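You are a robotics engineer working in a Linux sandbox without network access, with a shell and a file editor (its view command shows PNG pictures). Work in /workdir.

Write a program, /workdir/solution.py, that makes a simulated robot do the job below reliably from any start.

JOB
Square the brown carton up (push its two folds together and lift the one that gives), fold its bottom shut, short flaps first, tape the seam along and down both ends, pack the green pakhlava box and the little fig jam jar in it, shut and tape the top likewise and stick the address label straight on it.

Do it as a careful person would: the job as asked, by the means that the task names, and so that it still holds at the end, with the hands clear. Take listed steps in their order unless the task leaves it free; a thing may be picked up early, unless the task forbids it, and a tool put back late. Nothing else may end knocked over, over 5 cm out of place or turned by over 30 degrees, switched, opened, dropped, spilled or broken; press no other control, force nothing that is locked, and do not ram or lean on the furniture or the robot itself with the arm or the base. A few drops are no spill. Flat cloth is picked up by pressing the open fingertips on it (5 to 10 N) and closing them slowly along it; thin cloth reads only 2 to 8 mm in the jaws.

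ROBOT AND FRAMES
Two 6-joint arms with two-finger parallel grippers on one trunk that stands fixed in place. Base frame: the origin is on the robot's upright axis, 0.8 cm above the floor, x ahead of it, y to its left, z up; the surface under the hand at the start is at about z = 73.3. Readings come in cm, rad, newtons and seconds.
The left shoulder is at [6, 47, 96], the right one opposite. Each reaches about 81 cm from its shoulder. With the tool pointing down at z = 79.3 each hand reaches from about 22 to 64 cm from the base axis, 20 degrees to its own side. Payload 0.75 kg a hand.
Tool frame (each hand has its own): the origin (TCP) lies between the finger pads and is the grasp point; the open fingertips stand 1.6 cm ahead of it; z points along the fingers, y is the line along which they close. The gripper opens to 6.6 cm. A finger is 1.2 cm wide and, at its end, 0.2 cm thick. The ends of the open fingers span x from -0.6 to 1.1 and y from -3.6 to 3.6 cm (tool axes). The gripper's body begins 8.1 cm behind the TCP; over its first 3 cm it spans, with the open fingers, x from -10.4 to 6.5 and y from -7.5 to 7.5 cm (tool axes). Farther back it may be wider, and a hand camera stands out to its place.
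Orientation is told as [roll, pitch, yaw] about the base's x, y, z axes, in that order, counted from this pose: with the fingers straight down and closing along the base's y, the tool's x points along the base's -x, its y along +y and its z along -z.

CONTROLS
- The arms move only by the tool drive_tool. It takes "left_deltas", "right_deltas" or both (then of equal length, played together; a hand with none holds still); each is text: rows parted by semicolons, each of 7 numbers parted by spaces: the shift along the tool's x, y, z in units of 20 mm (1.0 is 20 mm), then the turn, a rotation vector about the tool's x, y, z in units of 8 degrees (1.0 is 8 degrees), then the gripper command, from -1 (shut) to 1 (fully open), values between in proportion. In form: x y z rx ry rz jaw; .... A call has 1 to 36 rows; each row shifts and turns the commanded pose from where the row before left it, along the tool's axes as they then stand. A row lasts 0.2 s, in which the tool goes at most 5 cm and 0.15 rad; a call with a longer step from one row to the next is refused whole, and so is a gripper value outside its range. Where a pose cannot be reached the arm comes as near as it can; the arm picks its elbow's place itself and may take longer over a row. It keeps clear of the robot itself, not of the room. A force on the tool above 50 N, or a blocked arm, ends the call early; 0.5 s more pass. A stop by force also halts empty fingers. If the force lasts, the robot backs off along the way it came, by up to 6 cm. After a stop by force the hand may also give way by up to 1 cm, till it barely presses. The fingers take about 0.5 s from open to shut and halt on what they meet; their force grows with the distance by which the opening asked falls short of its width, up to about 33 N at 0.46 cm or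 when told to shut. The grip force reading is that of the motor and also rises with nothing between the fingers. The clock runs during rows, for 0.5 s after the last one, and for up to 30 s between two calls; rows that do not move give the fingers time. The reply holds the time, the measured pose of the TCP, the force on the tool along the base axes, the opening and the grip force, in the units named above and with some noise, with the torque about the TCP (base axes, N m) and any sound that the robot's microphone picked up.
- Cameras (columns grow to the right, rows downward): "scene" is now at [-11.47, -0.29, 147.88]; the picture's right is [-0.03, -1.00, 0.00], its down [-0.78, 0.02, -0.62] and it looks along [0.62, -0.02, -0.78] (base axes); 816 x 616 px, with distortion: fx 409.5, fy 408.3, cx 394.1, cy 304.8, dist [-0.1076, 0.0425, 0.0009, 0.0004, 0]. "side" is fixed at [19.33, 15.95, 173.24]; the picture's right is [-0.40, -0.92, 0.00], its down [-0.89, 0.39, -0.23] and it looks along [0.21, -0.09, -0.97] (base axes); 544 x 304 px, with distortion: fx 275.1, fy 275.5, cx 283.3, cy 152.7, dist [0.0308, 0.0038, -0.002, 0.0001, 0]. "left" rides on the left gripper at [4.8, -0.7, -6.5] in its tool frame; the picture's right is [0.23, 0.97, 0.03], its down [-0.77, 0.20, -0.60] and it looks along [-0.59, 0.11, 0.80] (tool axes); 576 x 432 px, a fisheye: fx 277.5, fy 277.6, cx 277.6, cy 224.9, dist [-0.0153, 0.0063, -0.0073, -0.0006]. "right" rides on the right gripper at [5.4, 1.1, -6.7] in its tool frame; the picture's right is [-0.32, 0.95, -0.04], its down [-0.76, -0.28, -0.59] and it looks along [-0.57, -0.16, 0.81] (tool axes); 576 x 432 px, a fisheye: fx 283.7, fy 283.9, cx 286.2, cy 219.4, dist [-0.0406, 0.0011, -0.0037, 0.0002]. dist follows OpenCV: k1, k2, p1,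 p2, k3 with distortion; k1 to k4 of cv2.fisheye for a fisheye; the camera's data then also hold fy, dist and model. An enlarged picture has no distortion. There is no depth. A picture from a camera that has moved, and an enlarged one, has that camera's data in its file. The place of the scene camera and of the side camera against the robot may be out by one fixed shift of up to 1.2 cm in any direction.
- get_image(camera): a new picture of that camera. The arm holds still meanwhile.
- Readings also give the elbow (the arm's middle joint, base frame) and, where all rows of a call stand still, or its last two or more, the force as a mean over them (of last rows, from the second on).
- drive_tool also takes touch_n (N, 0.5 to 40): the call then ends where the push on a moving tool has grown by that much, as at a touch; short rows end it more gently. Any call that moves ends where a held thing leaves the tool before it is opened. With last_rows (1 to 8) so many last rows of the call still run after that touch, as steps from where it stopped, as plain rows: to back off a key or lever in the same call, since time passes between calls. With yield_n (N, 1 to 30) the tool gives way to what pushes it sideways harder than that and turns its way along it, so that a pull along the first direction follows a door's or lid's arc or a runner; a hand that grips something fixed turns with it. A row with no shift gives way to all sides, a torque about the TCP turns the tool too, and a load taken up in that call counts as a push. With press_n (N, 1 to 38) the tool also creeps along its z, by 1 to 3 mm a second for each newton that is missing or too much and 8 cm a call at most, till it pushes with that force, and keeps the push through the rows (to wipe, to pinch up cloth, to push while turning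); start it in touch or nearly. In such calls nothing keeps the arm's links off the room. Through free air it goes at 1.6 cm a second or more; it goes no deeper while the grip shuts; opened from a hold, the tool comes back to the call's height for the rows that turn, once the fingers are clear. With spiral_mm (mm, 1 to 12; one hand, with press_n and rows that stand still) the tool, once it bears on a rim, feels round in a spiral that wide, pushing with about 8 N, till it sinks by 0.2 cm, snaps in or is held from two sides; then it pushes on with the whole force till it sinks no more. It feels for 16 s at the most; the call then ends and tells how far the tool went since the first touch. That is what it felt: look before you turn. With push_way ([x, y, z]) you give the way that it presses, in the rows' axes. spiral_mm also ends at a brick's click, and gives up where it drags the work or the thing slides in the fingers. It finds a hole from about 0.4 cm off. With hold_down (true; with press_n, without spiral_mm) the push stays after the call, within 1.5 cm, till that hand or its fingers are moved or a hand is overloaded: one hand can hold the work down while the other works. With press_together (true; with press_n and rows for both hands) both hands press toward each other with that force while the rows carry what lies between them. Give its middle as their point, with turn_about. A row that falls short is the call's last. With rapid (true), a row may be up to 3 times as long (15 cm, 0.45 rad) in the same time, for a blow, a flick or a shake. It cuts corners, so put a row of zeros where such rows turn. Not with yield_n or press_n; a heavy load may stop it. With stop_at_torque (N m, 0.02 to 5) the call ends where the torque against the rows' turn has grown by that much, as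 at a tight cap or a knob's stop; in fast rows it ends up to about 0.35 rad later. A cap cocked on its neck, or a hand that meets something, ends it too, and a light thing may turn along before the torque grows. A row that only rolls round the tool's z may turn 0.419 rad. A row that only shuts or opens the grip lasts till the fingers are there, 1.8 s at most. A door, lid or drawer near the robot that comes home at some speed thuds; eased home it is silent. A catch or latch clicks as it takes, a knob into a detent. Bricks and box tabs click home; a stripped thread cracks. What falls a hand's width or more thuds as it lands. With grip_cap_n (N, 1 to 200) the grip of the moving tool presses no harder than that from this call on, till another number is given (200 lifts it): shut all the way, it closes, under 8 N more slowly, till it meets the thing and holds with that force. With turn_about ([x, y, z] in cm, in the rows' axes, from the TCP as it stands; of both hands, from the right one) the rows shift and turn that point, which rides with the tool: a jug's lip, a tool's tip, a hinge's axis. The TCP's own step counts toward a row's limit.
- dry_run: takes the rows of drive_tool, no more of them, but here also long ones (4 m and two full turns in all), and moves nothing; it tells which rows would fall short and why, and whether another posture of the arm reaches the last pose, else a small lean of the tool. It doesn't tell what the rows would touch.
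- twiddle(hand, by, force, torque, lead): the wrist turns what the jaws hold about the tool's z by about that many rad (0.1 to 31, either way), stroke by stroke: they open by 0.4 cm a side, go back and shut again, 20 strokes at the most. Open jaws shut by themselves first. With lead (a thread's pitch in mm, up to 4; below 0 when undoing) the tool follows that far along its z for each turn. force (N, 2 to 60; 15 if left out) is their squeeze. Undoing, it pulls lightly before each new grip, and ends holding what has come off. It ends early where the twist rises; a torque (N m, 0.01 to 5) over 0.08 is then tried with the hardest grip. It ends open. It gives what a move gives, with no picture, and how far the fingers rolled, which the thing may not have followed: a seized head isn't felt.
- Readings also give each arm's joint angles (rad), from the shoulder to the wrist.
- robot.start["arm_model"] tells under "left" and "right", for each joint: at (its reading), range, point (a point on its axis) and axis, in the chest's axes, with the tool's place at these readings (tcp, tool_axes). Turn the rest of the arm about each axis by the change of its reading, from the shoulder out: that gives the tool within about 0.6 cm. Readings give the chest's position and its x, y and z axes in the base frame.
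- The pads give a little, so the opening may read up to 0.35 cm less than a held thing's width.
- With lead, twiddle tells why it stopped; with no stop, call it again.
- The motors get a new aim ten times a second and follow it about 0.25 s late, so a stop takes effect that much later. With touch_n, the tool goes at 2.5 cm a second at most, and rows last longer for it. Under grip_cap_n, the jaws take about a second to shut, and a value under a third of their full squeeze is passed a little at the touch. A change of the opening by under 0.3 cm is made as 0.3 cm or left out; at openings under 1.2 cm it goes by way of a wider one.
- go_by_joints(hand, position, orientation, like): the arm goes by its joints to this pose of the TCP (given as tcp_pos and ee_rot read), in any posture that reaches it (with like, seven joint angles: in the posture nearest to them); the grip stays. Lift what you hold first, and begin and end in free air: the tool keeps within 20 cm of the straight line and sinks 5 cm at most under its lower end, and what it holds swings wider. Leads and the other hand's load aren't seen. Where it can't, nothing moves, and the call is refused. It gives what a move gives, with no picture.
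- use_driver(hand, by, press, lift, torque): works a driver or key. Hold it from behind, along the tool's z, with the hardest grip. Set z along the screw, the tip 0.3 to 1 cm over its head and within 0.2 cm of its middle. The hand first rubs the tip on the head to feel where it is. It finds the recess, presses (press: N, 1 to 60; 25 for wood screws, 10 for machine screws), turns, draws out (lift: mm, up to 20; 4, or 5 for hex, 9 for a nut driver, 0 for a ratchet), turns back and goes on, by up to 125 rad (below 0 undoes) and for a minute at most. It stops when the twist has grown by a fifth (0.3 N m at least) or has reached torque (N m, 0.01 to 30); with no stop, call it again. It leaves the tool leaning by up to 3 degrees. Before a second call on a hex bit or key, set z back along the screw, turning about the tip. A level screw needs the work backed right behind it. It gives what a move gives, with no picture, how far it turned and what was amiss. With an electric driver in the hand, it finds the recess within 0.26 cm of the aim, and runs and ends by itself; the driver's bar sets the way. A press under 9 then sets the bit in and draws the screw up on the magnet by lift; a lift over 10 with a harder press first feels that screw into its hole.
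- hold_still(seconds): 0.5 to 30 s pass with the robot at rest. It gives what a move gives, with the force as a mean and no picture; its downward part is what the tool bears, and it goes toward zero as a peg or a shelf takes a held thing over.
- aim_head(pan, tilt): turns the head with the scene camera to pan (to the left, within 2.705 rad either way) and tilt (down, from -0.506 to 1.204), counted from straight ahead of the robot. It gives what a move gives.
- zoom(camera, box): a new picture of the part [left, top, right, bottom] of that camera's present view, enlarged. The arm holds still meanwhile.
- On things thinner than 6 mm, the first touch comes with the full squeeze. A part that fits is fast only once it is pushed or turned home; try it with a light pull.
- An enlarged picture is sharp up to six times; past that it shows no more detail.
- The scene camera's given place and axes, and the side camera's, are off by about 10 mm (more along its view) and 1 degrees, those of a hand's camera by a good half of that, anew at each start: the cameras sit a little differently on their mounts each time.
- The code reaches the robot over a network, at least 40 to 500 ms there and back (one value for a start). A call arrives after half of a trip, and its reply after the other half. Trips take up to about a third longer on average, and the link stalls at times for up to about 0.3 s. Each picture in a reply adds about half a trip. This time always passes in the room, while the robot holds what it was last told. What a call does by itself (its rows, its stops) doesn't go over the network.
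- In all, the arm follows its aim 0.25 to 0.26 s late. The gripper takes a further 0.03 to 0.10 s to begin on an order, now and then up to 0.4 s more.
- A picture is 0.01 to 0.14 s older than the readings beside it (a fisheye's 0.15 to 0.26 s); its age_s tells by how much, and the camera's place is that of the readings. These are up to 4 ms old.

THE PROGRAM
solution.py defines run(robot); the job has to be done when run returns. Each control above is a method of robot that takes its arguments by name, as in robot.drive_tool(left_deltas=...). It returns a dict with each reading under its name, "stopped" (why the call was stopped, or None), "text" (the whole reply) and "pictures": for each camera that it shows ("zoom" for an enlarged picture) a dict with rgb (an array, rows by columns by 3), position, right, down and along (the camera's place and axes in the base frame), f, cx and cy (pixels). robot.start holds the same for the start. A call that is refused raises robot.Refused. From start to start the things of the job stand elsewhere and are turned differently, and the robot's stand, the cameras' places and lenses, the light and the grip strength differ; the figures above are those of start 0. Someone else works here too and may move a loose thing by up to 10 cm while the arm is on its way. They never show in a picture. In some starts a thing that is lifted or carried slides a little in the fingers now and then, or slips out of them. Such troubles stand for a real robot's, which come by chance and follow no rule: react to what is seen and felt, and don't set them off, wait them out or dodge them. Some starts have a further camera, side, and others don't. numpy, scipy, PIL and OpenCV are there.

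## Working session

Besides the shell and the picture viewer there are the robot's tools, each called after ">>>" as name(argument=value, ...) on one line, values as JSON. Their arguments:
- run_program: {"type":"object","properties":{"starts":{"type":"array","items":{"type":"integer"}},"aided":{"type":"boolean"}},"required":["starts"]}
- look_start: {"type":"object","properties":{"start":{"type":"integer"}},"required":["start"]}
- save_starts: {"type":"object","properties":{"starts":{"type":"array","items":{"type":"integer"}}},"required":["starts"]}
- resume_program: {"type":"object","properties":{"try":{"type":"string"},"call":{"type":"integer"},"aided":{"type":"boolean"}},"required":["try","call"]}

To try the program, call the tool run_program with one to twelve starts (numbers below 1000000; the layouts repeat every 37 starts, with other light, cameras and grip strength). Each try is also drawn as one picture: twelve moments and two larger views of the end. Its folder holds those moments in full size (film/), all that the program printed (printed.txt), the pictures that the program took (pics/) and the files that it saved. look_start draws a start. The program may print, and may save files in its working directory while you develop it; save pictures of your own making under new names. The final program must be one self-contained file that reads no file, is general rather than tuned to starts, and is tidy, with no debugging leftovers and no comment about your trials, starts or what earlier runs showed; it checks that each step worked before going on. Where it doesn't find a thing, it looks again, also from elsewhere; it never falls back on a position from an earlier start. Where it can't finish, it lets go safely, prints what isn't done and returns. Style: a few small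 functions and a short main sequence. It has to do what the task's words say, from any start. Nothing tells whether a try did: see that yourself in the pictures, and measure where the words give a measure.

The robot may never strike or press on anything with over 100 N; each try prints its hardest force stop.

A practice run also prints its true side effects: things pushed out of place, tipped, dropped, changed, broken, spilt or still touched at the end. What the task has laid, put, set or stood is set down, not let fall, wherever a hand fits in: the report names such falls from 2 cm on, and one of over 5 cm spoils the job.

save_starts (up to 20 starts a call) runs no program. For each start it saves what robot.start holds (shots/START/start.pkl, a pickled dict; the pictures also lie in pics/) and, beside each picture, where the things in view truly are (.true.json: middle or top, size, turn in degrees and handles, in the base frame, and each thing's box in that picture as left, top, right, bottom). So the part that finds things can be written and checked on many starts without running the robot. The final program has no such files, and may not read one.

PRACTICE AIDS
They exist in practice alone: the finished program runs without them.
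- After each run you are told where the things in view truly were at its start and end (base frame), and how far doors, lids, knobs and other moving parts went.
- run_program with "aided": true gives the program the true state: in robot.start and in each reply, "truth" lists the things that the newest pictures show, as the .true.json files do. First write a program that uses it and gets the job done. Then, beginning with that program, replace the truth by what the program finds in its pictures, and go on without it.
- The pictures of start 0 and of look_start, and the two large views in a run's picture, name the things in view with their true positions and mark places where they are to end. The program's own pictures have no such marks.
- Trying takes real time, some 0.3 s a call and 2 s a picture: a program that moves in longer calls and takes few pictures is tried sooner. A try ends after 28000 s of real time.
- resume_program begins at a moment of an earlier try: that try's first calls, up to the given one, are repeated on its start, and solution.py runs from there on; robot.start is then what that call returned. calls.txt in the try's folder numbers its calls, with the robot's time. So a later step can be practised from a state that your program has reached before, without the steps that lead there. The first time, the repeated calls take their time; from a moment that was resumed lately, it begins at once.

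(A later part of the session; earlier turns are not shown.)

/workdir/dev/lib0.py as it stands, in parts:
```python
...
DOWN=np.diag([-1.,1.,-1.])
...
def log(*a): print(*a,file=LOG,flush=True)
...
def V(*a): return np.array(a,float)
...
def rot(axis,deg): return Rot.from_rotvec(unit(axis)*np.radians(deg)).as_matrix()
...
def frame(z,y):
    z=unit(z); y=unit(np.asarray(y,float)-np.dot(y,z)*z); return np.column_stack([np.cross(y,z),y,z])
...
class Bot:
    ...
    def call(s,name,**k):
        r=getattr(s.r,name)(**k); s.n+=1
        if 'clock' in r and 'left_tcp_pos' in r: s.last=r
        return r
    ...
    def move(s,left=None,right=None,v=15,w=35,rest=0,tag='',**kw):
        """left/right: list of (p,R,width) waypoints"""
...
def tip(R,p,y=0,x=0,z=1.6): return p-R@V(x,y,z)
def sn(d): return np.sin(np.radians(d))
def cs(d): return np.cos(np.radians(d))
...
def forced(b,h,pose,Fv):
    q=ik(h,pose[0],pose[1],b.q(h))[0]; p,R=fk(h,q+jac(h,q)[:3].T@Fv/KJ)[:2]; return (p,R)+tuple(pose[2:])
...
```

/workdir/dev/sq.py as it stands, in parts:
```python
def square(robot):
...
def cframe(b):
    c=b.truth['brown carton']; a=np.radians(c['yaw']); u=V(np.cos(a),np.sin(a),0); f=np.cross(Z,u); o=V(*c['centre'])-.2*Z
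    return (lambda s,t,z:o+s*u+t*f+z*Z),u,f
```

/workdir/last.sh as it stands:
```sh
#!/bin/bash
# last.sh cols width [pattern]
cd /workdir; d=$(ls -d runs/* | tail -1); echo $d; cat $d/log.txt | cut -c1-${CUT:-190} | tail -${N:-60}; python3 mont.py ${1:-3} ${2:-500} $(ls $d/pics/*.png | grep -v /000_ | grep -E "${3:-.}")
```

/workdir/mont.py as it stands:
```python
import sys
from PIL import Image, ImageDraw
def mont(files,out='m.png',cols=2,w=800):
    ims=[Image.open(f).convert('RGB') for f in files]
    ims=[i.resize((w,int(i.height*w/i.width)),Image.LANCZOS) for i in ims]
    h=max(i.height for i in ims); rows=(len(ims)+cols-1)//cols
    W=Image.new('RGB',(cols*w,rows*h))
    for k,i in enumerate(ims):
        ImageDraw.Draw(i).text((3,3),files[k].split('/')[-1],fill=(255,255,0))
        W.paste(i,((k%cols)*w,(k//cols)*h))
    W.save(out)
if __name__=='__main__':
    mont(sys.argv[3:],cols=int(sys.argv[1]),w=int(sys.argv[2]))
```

>>> run_program(starts=[3], aided=true)

```text
start 3: the program ran to its end; ended at 76 s after 31 calls; force stops 0; side effects: none; picture: runs/015_start3/film.png
truly, at the start (base frame, cm): brown carton middle [39.1, -11.7, 74.3], turned -72.0 degrees; green pakhlava box middle [34.1, 31.5, 75.9], turned -30.0 degrees; brown carton inside top [34.8, -13.1, 82.0], turned -72.0 degrees; little fig jam jar middle [32.5, 20.8, 76.7], turned -97.0 degrees; address label middle [51.8, 21.5, 81.7], turned -56.0 degrees; brown carton left bottom flap middle [29.9, -10.9, 75.0], turned to 0.0 degrees (shut 90.0, open 0.0); brown carton left wall middle [38.0, -8.4, 75.0], turned to 2.0 degrees (shut 90.0, open 0.0); brown carton front bottom flap middle [30.6, -14.4, 74.3], turned to 0.0 degrees (shut 90.0, open 0.0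); brown carton left top flap middle [46.1, -5.8, 75.0], turned to 0.0 degrees (shut 90.0, open 0.0); brown carton front top flap middle [47.5, -9.0, 74.3], turned to 0.0 degrees (shut 90.0, open 0.0); brown carton back bottom flap middle [35.2, -28.7, 75.2], turned to 0.0 degrees (shut 90.0, open 0.0); brown carton back wall middle [43.6, -26.0, 75.2], turned to 178.0 degrees (shut 90.0, open 0.0); label feeder middle [54.0, 22.9, 77.9], turned -56.0 degrees; brown carton back top flap middle [52.1, -23.3, 75.2], turned to 0.0 degrees (shut 90.0, open 0.0)
truly, at the end (base frame, cm): brown carton middle [36.7, -4.6, 74.3], turned -72.0 degrees; green pakhlava box middle [34.1, 31.5, 75.9], turned -30.0 degrees; brown carton inside top [32.5, -6.0, 82.0], turned -72.0 degrees; little fig jam jar middle [32.5, 20.8, 76.7], turned -97.0 degrees; address label middle [51.8, 21.5, 81.7], turned -56.0 degrees; brown carton left bottom flap middle [26.9, -2.0, 79.7], turned to 1.3 degrees (shut 90.0, open 0.0); brown carton left wall middle [35.0, 0.7, 79.7], turned to 42.4 degrees (shut 90.0, open 0.0); brown carton back wall middle [40.2, -15.1, 84.8], turned to 137.6 degrees (shut 90.0, open 0.0); brown carton right wall middle [41.9, -20.4, 79.5], turned to 42.4 degrees (shut 90.0, open 0.0); brown carton front bottom flap middle [28.3, -7.4, 74.4], turned to 0.9 degrees (shut 90.0, open 0.0); brown carton back bottom flap middle [31.8, -17.9, 84.8], turned to 0.0 degrees (shut 90.0, open 0.0); brown carton back top flap middle [48.6, -12.3, 84.8], turned to 0.0 degrees (shut 90.0, open 0.0); brown carton right bottom flap middle [33.9, -23.1, 79.4], turned to -0.0 degrees (shut 90.0, open 0.0); brown carton left top flap middle [43.1, 3.4, 79.7], turned to 0.0 degrees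 (shut 90.0, open 0.0); brown carton right top flap middle [50.0, -17.8, 79.4], turned to -0.0 degrees (shut 90.0, open 0.0); brown carton front top flap middle [45.2, -1.8, 74.4], turned to 1.1 degrees (shut 90.0, open 0.0)
truly, parts that move: brown carton left bottom flap turns from 90 (shut) to 0 (open) degrees: 0 at the start, 0 to 6.9 on the way, 1.3 at the end; brown carton left wall turns from 90 (shut) to 0 (open) degrees: 2 at the start, 2 to 92.8 on the way, 42.4 at the end; brown carton front bottom flap turns from 90 (shut) to 0 (open) degrees: 0 at the start, 0 to 2.5 on the way, 0.9 at the end; brown carton left top flap turns from 90 (shut) to 0 (open) degrees: 0 at the start, 0 to 0 on the way, 0 at the end; brown carton front top flap turns from 90 (shut) to 0 (open) degrees: 0 at the start, 0 to 1.2 on the way, 1.1 at the end; brown carton back bottom flap turns from 90 (shut) to 0 (open) degrees: 0 at the start, 0 to 0 on the way, 0 at the end; brown carton back wall turns from 90 (shut) to 0 (open) degrees: 178 at the start, 87.2 to 178 on the way, 137.6 at the end; brown carton back top flap turns from 90 (shut) to 0 (open) degrees: 0 at the start, 0 to 0 on the way, 0 at the end
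```

```bash
cd /workdir; N=19 CUT=150 ./last.sh 4 330 '/0(1[7-9]|[2-9])'
```

```text
runs/015_start3
  13 TRUTH left off 38.3,-7.5,74.3 -73.0 0 tf=0 wb=89 wl=90 wr=90
14  l p 23.4,6.8,86.6 e -0.3,1.3,3.0 F -1,6,3 w 0.0
   TEXT ["left hand out of reach, approached as far as the arm can: row 19 (row 19: the arm would meet the robot's body; short by 3.3 cm and 0.0 rad)"
[ 1.52  0.43  2.29  1.12 -1.   -0.41]
15  l p 26.3,0.6,86.6 e -0.6,1.7,2.9 F -5,13,4 w 0.0
  16 TRUTH [0, 20, 45] 37.8,-7.9,74.4 -70.0 0 bl=6 tf=0 wb=90 wl=89 wr=89
17  l p 25.3,3.0,86.7 e 0.4,1.4,3.0 F 3,-7,-1 w 0.0
  18 TRUTH [20, 0] 37.8,-7.9,74.3 -70.0 0 bf=0 bl=1 tf=0 wb=88 wl=91 wr=91
19  l p 29.1,0.1,86.3 e -1.2,1.9,2.6 F -11,16,4 w 0.0
  20 TRUTH [30, 60, 90] 38.6,-8.1,74.3 -70.0 0 bf=0 bl=1 tf=1 wb=96 wl=84 wr=84
21  l p 25.6,3.2,86.7 e 0.6,1.5,3.1 F 3,-6,-0 w 0.0
  22 TRUTH [60, 30, 0] 38.2,-8.1,74.5 -68.0 2 bf=1 bl=1 tf=1 wb=87 wl=92 wr=92
23  l p 32.1,1.5,85.8 e -0.9,1.5,2.2 F -6,1,0 w 0.0
  24 TRUTH [30, 60, 90, 110, 130] 40.4,-7.8,74.4 -77.0 0 bf=1 bl=1 tf=1 wb=95 wl=84 wr=84
25  l p 26.5,1.9,86.5 e 1.0,1.7,2.8 F 7,-8,-3 w 0.0
  26 TRUTH [100, 60, 20] 38.3,-7.5,74.6 -67.0 2 bf=2 bl=1 tf=1 wb=89 wl=90 wr=90
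  28 TRUTH wait 38.3,-7.5,74.5 -67.0 2 bf=2 bl=1 tf=1 wb=89 wl=90 wr=90
29  r p 43.0,-24.5,94.0 e -0.3,0.1,-0.9 F -0,1,-5 w 2.93
  31 TRUTH let go 36.7,-4.6,74.3 -72.0 0 bf=0 bl=1 tf=1 wb=137 wl=42
```

View /workdir/m.png

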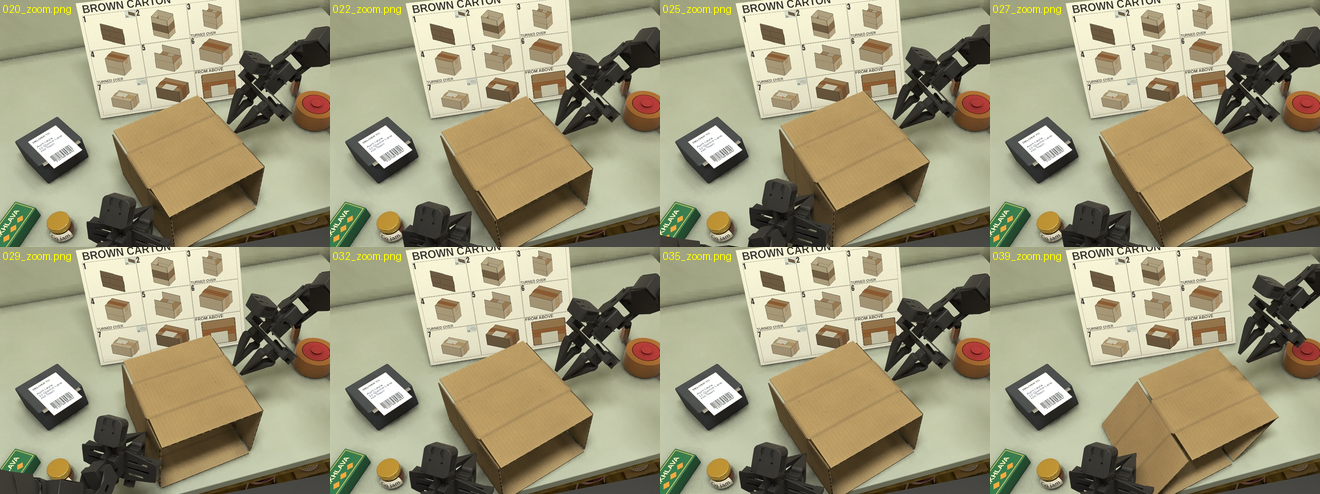

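```bash
cd /workdir
cat > dev/e5.py <<'EOF'
def axes(yaw): u=V(cs(yaw),sn(yaw),0); return u,np.cross(Z,u)
def hold3(b,c,yaw,psi,n,gap=0,el=40,eps=25):
    u,f=axes(yaw); A=rot(u,psi)
    RR=frame(-u*cs(eps)-A@Z*sn(eps),-A@f); RL=frame(u*cs(el)-Z*sn(el),f)
    return forced(b,'left',(tip(RL,c-(11.4+gap)*u,x=-.5),RL,0),u*n),forced(b,'right',(tip(RR,c+(11.4+gap)*u,x=-.5),RR,6.6),-u*n)
def both(b,L,**k): return b.move(left=[a[0] for a in L],right=[a[1] for a in L],**k)
def upright(robot):
    b,see=square(robot)
    P,u,f=cframe(b); yaw=b.truth['brown carton']['yaw']; zt=74.1; c=P(0,0,0); c[2]=zt+7.9
    b.move(right=[b.rp(22,15,10),b.rp(22.8,9,15),hold3(b,c,yaw,45,0)[1]],v=8); see('slid down')
    b.move(left=[b.lp(-1.5,1.5,44),hold3(b,c+.7*Z,yaw,45,0,1)[0]],v=8)
    both(b,[hold3(b,c,yaw,45,6)],v=3); see('held')
    c1=V(37,-9,zt+12.75)
    both(b,[hold3(b,c+9*Z,yaw,45,6)]+[hold3(b,(c+9*Z)*(1-t)+(c1+4*Z)*t,yaw*(1-t)-65*t,45-90*t,6) for t in np.linspace(.1,1,10)],v=8); see('turned')
    both(b,[hold3(b,c1-.5*Z,-65,-45,6)],v=4); see('down')
    return b,see,c1
EOF
cat > dev/e6.py <<'EOF'
def run(robot):
    b,see,c1=upright(robot)
    for i in range(6): b.call('hold_still',seconds=30)
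    see('dwelt')
    both(b,[hold3(b,c1,-65,-45,0,4)],v=6); see('released')
    b.call('hold_still',seconds=10); see('10')
    b.call('hold_still',seconds=30); see('40')
EOF
cat dev/lib0.py dev/sq.py dev/e5.py dev/e6.py > solution.py
```

```text
(no output)
```

>>> run_program(starts=[3], aided=true)

```text
start 3: the program crashed; ended at 19 s after 11 calls; force stops 0; side effects: pc carton right is still touched; pc carton left is still touched; picture: runs/016_start3/film.png
truly, at the start (base frame, cm): brown carton middle [39.1, -11.7, 74.3], turned -72.0 degrees; green pakhlava box middle [34.1, 31.5, 75.9], turned -30.0 degrees; brown carton inside top [34.8, -13.1, 82.0], turned -72.0 degrees; little fig jam jar middle [32.5, 20.8, 76.7], turned -97.0 degrees; address label middle [51.8, 21.5, 81.7], turned -56.0 degrees; brown carton left bottom flap middle [29.9, -10.9, 75.0], turned to 0.0 degrees (shut 90.0, open 0.0); brown carton left wall middle [38.0, -8.4, 75.0], turned to 2.0 degrees (shut 90.0, open 0.0); brown carton front bottom flap middle [30.6, -14.4, 74.3], turned to 0.0 degrees (shut 90.0, open 0.0); brown carton left top flap middle [46.1, -5.8, 75.0], turned to 0.0 degrees (shut 90.0, open 0.0); brown carton front top flap middle [47.5, -9.0, 74.3], turned to 0.0 degrees (shut 90.0, open 0.0); brown carton back bottom flap middle [35.2, -28.7, 75.2], turned to 0.0 degrees (shut 90.0, open 0.0); brown carton back wall middle [43.6, -26.0, 75.2], turned to 178.0 degrees (shut 90.0, open 0.0); label feeder middle [54.0, 22.9, 77.9], turned -56.0 degrees; brown carton back top flap middle [52.1, -23.3, 75.2], turned to 0.0 degrees (shut 90.0, open 0.0)
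truly, at the end (base frame, cm): brown carton middle [38.3, -7.6, 74.7], turned -73.0 degrees; green pakhlava box middle [34.1, 31.5, 75.9], turned -30.0 degrees; brown carton inside top [34.1, -9.2, 82.4], turned -73.0 degrees; little fig jam jar middle [32.5, 20.8, 76.7], turned -97.0 degrees; address label middle [51.8, 21.5, 81.7], turned -56.0 degrees; brown carton left wall middle [34.9, 3.1, 82.8], turned to 92.3 degrees (shut 90.0, open 0.0); brown carton right wall middle [41.6, -18.2, 82.0], turned to 92.3 degrees (shut 90.0, open 0.0); brown carton left top flap middle [43.0, 5.7, 82.8], turned to 0.0 degrees (shut 90.0, open 0.0); brown carton left bottom flap middle [26.8, 0.6, 82.8], turned to 0.0 degrees (shut 90.0, open 0.0); brown carton right top flap middle [49.7, -15.7, 82.0], turned to -0.0 degrees (shut 90.0, open 0.0); brown carton right bottom flap middle [33.5, -20.7, 82.0], turned to -0.0 degrees (shut 90.0, open 0.0); brown carton back wall middle [38.2, -7.5, 90.1], turned to 87.7 degrees (shut 90.0, open 0.0); brown carton front top flap middle [46.8, -4.9, 74.7], turned to 0.4 degrees (shut 90.0, open 0.0); brown carton back top flap middle [46.7, -4.9, 90.1], turned to 0.0 degrees (shut 90.0, open 0.0); brown carton front bottom flap middle [29.8, -10.2, 74.7], turned to 0.0 degrees (shut 90.0, open 0.0); brown carton back bottom flap middle [29.8, -10.1, 90.1], turned to 0.0 degrees (shut 90.0, open 0.0)
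truly, parts that move: brown carton left bottom flap turns from 90 (shut) to 0 (open) degrees: 0 at the start, 0 to 0 on the way, 0 at the end; brown carton left wall turns from 90 (shut) to 0 (open) degrees: 2 at the start, 2 to 92.3 on the way, 92.3 at the end; brown carton front bottom flap turns from 90 (shut) to 0 (open) degrees: 0 at the start, 0 to 0 on the way, 0 at the end; brown carton left top flap turns from 90 (shut) to 0 (open) degrees: 0 at the start, 0 to 0 on the way, 0 at the end; brown carton front top flap turns from 90 (shut) to 0 (open) degrees: 0 at the start, 0 to 0.4 on the way, 0.4 at the end; brown carton back bottom flap turns from 90 (shut) to 0 (open) degrees: 0 at the start, 0 to 0 on the way, 0 at the end; brown carton back wall turns from 90 (shut) to 0 (open) degrees: 178 at the start, 87.7 to 178 on the way, 87.7 at the end; brown carton back top flap turns from 90 (shut) to 0 (open) degrees: 0 at the start, 0 to 0 on the way, 0 at the end
Traceback (most recent call last):
  File "solution.py", line 201, in run
    b,see,c1=upright(robot)
             ~~~~~~~^^^^^^^
  File "solution.py", line 193, in upright
    b.move(right=[b.rp(22,15,10),b.rp(22.8,9,15),hold3(b,c,yaw,45,0)[1]],v=8); see('slid down')
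    ~~~~~~^^^^^^^^^^^^^^^^^^^^^^^^^^^^^^^^^^^^^^^^^^^^^^^^^^^^^^^^^^^^^^^^^^^
  File "solution.py", line 73, in move
    if m<0: log('UNREACHABLE',tag,h,i,p,q2,m); raise SystemError('reach')
                                               ^^^^^^^^^^^^^^^^^^^^^^^^^^
SystemError: reach
```

```bash
cd /workdir; N=22 CUT=150 ./last.sh 4 330 '/0(1[5-9]|[2-9])'
```

```text
runs/016_start3
2  l p 33.3,6.3,88.0 e 0.1,-0.2,0.5 F 1,-1,4 w 2.93
2  r p 47.9,-39.1,90.4 e -0.3,0.3,0.0 F -8,-1,0 w 2.93
3  l p 34.1,3.9,76.1 e -0.0,0.3,0.7 F -9,14,14 w 2.91
3  r p 48.2,-38.3,76.6 e 0.3,0.6,0.7 F -5,1,10 w 2.89
4  r p 46.2,-33.2,75.8 e 0.1,0.1,-0.2 F 9,-0,0 w 2.94
  5 TRUTH slid 37.8,-7.4,74.5 -73.0 1 wb=178 wl=2
6  l p 34.3,3.9,76.1 e 0.0,1.7,-0.6 F -15,28,15 w 2.87
6  r p 45.6,-33.2,75.9 e 2.0,-4.2,-0.5 F 5,-16,-2 w 2.93
  7 TRUTH 2 38.1,-7.2,74.4 -72.0 0 wb=177 wl=2
8  l p 34.4,3.8,76.1 e 0.2,0.6,0.2 F -5,10,8 w 2.93
8  r p 45.8,-33.0,79.9 e 0.5,-1.4,-0.9 F 7,-6,-4 w 2.93
  9 TRUTH 20 38.2,-7.4,75.1 -72.0 3 wb=170 wl=9
10  l p 34.3,3.9,76.1 e 0.3,0.0,0.6 F -4,8,9 w 2.93
10  r p 42.0,-19.5,90.2 e 0.5,-0.3,0.2 F 6,0,4 w 2.94
  11 TRUTH 92 38.3,-7.6,74.7 -73.0 2 tf=0 wb=87 wl=92 wr=92
UNREACHABLE  right 12 [ 41.99 -20.38  82.57] [ 0.2   0.71  1.9   1.47  1.26 -3.06] -0.10268716282572399
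```

View /workdir/m.png

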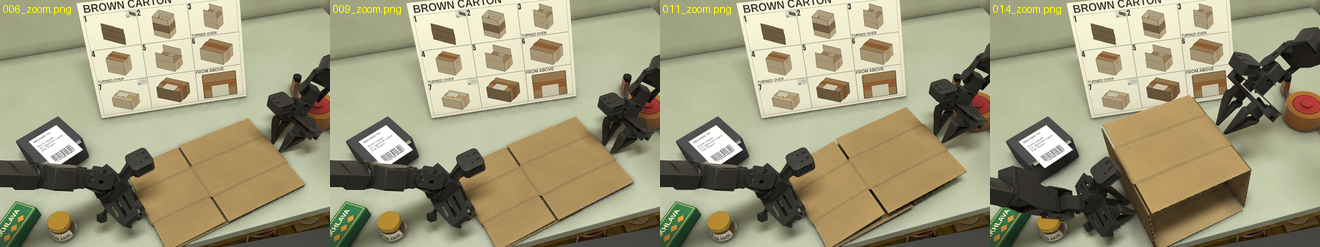

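```bash
cd /workdir; cat > dev/fake.py <<'EOF'
"""python3 dev/fake.py START [truth.pkl]: runs solution.py on a kinematic stand-in (reach check only)."""
import sys,os,pickle,json,runpy,numpy as np
from scipy.spatial.transform import Rotation as Rot
os.makedirs('/tmp/fake',exist_ok=True); os.chdir('/tmp/fake')
M=runpy.run_path('/workdir/solution.py'); DOWN=np.diag([-1.,1,-1])
class Fake:
    class Refused(Exception): pass
    def __init__(s,n):
        s.start=pickle.load(open(f'/workdir/shots/{n}/start.pkl','rb'))
        s.start['truth']=json.load(open(f'/workdir/shots/{n}/pics/000_scene.true.json'))['things']+M.get('FAKE_EXTRA',[])
        s.r=dict(s.start); s.P={h:(np.array(s.r[h+'_tcp_pos']),Rot.from_euler('xyz',s.r[h+'_ee_rot']).as_matrix()@DOWN) for h in('left','right')}
    def drive_tool(s,left_deltas=None,right_deltas=None,**k):
        for h,d in(('left',left_deltas),('right',right_deltas)):
            if not d: continue
            p,R=s.P[h]; q=np.delete(s.r[h+'_joint angles'],2)
            for row in d.split(';'):
                a=np.array(row.split(),float); assert np.linalg.norm(a[:3])<=2.5 and np.linalg.norm(a[3:6])*8<8.6,row
                p=p+R@a[:3]*2; R=R@Rot.from_rotvec(np.radians(a[3:6]*8)).as_matrix(); q=M['ik'](h,p,R,q)[0]
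            s.P[h]=p,R; s.r.update({h+'_tcp_pos':list(p),h+'_ee_rot':list(Rot.from_matrix(R@DOWN).as_euler('xyz')),h+'_joint angles':list(np.insert(q,2,0)),h+'_gripper_width':3.3*(a[6]+1)})
        return dict(s.r)
    def zoom(s,camera,box): return {'pictures':{'zoom':s.start['pictures'][camera]},'truth':s.start['truth']}
    def __getattr__(s,n): return lambda **k:dict(s.r)
try: M['run'](Fake(sys.argv[1])); print('fake ok')
finally: os.system("grep -E 'UNREACH|fast|HIT' log.txt | head -8")
EOF
sed -i 's/yaw,45,/yaw,15,/g; s/45-90\*t/15-90*t/; s/-65,-45/-65,-75/g' dev/e5.py dev/e6.py
cat dev/lib0.py dev/sq.py dev/e5.py dev/e6.py > solution.py; python3 dev/fake.py 3
```

```text
fake ok
```

>>> run_program(starts=[3], aided=true)

```text
start 3: the program ran to its end; ended at 260 s after 33 calls; force stops 0; side effects: none; picture: runs/017_start3/film.png
truly, at the start (base frame, cm): brown carton middle [39.1, -11.7, 74.3], turned -72.0 degrees; green pakhlava box middle [34.1, 31.5, 75.9], turned -30.0 degrees; brown carton inside top [34.8, -13.1, 82.0], turned -72.0 degrees; little fig jam jar middle [32.5, 20.8, 76.7], turned -97.0 degrees; address label middle [51.8, 21.5, 81.7], turned -56.0 degrees; brown carton left bottom flap middle [29.9, -10.9, 75.0], turned to 0.0 degrees (shut 90.0, open 0.0); brown carton left wall middle [38.0, -8.4, 75.0], turned to 2.0 degrees (shut 90.0, open 0.0); brown carton front bottom flap middle [30.6, -14.4, 74.3], turned to 0.0 degrees (shut 90.0, open 0.0); brown carton left top flap middle [46.1, -5.8, 75.0], turned to 0.0 degrees (shut 90.0, open 0.0); brown carton front top flap middle [47.5, -9.0, 74.3], turned to 0.0 degrees (shut 90.0, open 0.0); brown carton back bottom flap middle [35.2, -28.7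, 75.2], turned to 0.0 degrees (shut 90.0, open 0.0); brown carton back wall middle [43.6, -26.0, 75.2], turned to 178.0 degrees (shut 90.0, open 0.0); label feeder middle [54.0, 22.9, 77.9], turned -56.0 degrees; brown carton back top flap middle [52.1, -23.3, 75.2], turned to 0.0 degrees (shut 90.0, open 0.0)
truly, at the end (base frame, cm): brown carton middle [38.3, -6.2, 86.8], turned -75.0 degrees; green pakhlava box middle [34.1, 31.5, 75.9], turned -30.0 degrees; brown carton inside top [45.7, -4.2, 91.3], turned -75.0 degrees; little fig jam jar middle [32.5, 20.8, 76.7], turned -97.0 degrees; address label middle [51.8, 21.5, 81.7], turned -56.0 degrees; brown carton right wall middle [47.9, -20.3, 86.8], turned to 48.6 degrees (shut 90.0, open 0.0); brown carton right bottom flap middle [47.9, -20.3, 95.3], turned to -0.0 degrees (shut 90.0, open 0.0); brown carton right top flap middle [47.9, -20.3, 78.3], turned to 0.5 degrees (shut 90.0, open 0.0); brown carton left wall middle [42.4, 1.3, 86.8], turned to 48.6 degrees (shut 90.0, open 0.0); brown carton back wall middle [52.0, -12.8, 86.8], turned to 131.4 degrees (shut 90.0, open 0.0); brown carton left bottom flap middle [42.4, 1.3, 95.3], turned to 0.0 degrees (shut 90.0, open 0.0); brown carton left top flap middle [42.4, 1.3, 78.3], turned to -0.4 degrees (shut 90.0, open 0.0); brown carton back bottom flap middle [52.0, -12.8, 95.7], turned to 0.1 degrees (shut 90.0, open 0.0); brown carton back top flap middle [52.0, -12.8, 77.9], turned to 1.3 degrees (shut 90.0, open 0.0); brown carton front bottom flap middle [38.3, -6.2, 95.7], turned to 1.1 degrees (shut 90.0, open 0.0); brown carton front top flap middle [38.3, -6.2, 77.9], turned to 1.2 degrees (shut 90.0, open 0.0)
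truly, parts that move: brown carton left bottom flap turns from 90 (shut) to 0 (open) degrees: 0 at the start, 0 to 0 on the way, 0 at the end; brown carton left wall turns from 90 (shut) to 0 (open) degrees: 2 at the start, 2 to 92.9 on the way, 48.6 at the end; brown carton front bottom flap turns from 90 (shut) to 0 (open) degrees: 0 at the start, 0 to 1.3 on the way, 1.1 at the end; brown carton left top flap turns from 90 (shut) to 0 (open) degrees: 0 at the start, -0.4 to 0 on the way, -0.4 at the end; brown carton front top flap turns from 90 (shut) to 0 (open) degrees: 0 at the start, 0 to 1.2 on the way, 1.2 at the end; brown carton back bottom flap turns from 90 (shut) to 0 (open) degrees: 0 at the start, 0 to 0.1 on the way, 0.1 at the end; brown carton back wall turns from 90 (shut) to 0 (open) degrees: 178 at the start, 87.1 to 178 on the way, 131.4 at the end; brown carton back top flap turns from 90 (shut) to 0 (open) degrees: 0 at the start, 0 to 2.6 on the way, 1.3 at the end
```

```bash
cd /workdir; N=22 CUT=150 ./last.sh 4 330 '/0(1[5-9]|[2-9])'
```

```text
runs/017_start3
  9 TRUTH 20 38.3,-7.4,75.1 -72.0 3 tf=0 wb=170 wl=9
10  l p 34.4,4.0,76.1 e 0.4,0.1,0.6 F -5,9,10 w 2.93
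10  r p 41.9,-19.3,90.2 e 0.4,-0.1,0.1 F 6,-2,3 w 2.93
  11 TRUTH 92 38.5,-7.5,74.7 -72.0 2 tf=0 wb=87 wl=92 wr=92
12  r p 42.7,-20.2,81.7 e 0.2,-0.2,-0.6 F 8,-0,-6 w 6.55
  13 TRUTH slid down 39.2,-7.0,77.1 -68.0 12 bf=0 tf=0 wb=121 wl=58 wr=58
14  l p 34.2,5.7,82.7 e -0.0,-0.0,-0.7 F 5,-5,-8 w 0.0
15  l p 34.6,5.0,83.0 e 0.5,1.0,-0.2 F -6,14,4 w 0.0
15  r p 42.4,-19.8,81.7 e 1.1,-1.2,-0.7 F 8,-6,-8 w 6.55
  16 TRUTH held 35.2,-6.9,80.1 -80.0 21 bf=1 tb=2 tf=0 wb=132 wl=47
17  l p 31.6,2.6,90.8 e 0.1,0.2,-1.1 F 3,-2,-3 w 0.0
17  r p 42.8,-20.6,91.0 e 1.0,-1.3,0.1 F -8,-8,2 w 6.55
  18 TRUTH turned 34.9,-8.6,93.6 -71.0 66 bf=1 tb=2 tf=0 tr=0 wb=130 wl=49 wr=49
19  l p 31.7,2.5,87.9 e 0.2,0.3,0.2 F -3,5,4 w 0.0
19  r p 42.7,-20.7,86.7 e 1.0,-1.4,0.3 F -7,-9,3 w 6.55
  20 TRUTH down 35.0,-8.8,90.3 -71.0 68 bf=1 tb=2 tf=0 tr=0 wb=129 wl=50 wr=50
  27 TRUTH dwelt 35.0,-8.8,90.3 -71.0 68 bf=1 tb=2 tf=0 tr=0 wb=129 wl=50 wr=50
28  l p 29.8,6.2,87.0 e 0.0,-0.2,-0.5 F 4,-7,-5 w 0.0
28  r p 44.4,-24.1,87.0 e 0.0,0.3,0.1 F -12,-1,4 w 6.55
  29 TRUTH released 38.3,-6.2,86.8 -75.0 90 bb=0 bf=1 tb=1 tf=1 tl=0 tr=0 wb=131 wl=48 wr=48
  31 TRUTH 10 38.3,-6.2,86.8 -75.0 90 bb=0 bf=1 tb=1 tf=1 tl=0 tr=0 wb=131 wl=48 wr=48
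  33 TRUTH 40 38.3,-6.2,86.8 -75.0 90 bb=0 bf=1 tb=1 tf=1 tl=0 tr=0 wb=131 wl=48 wr=48
```

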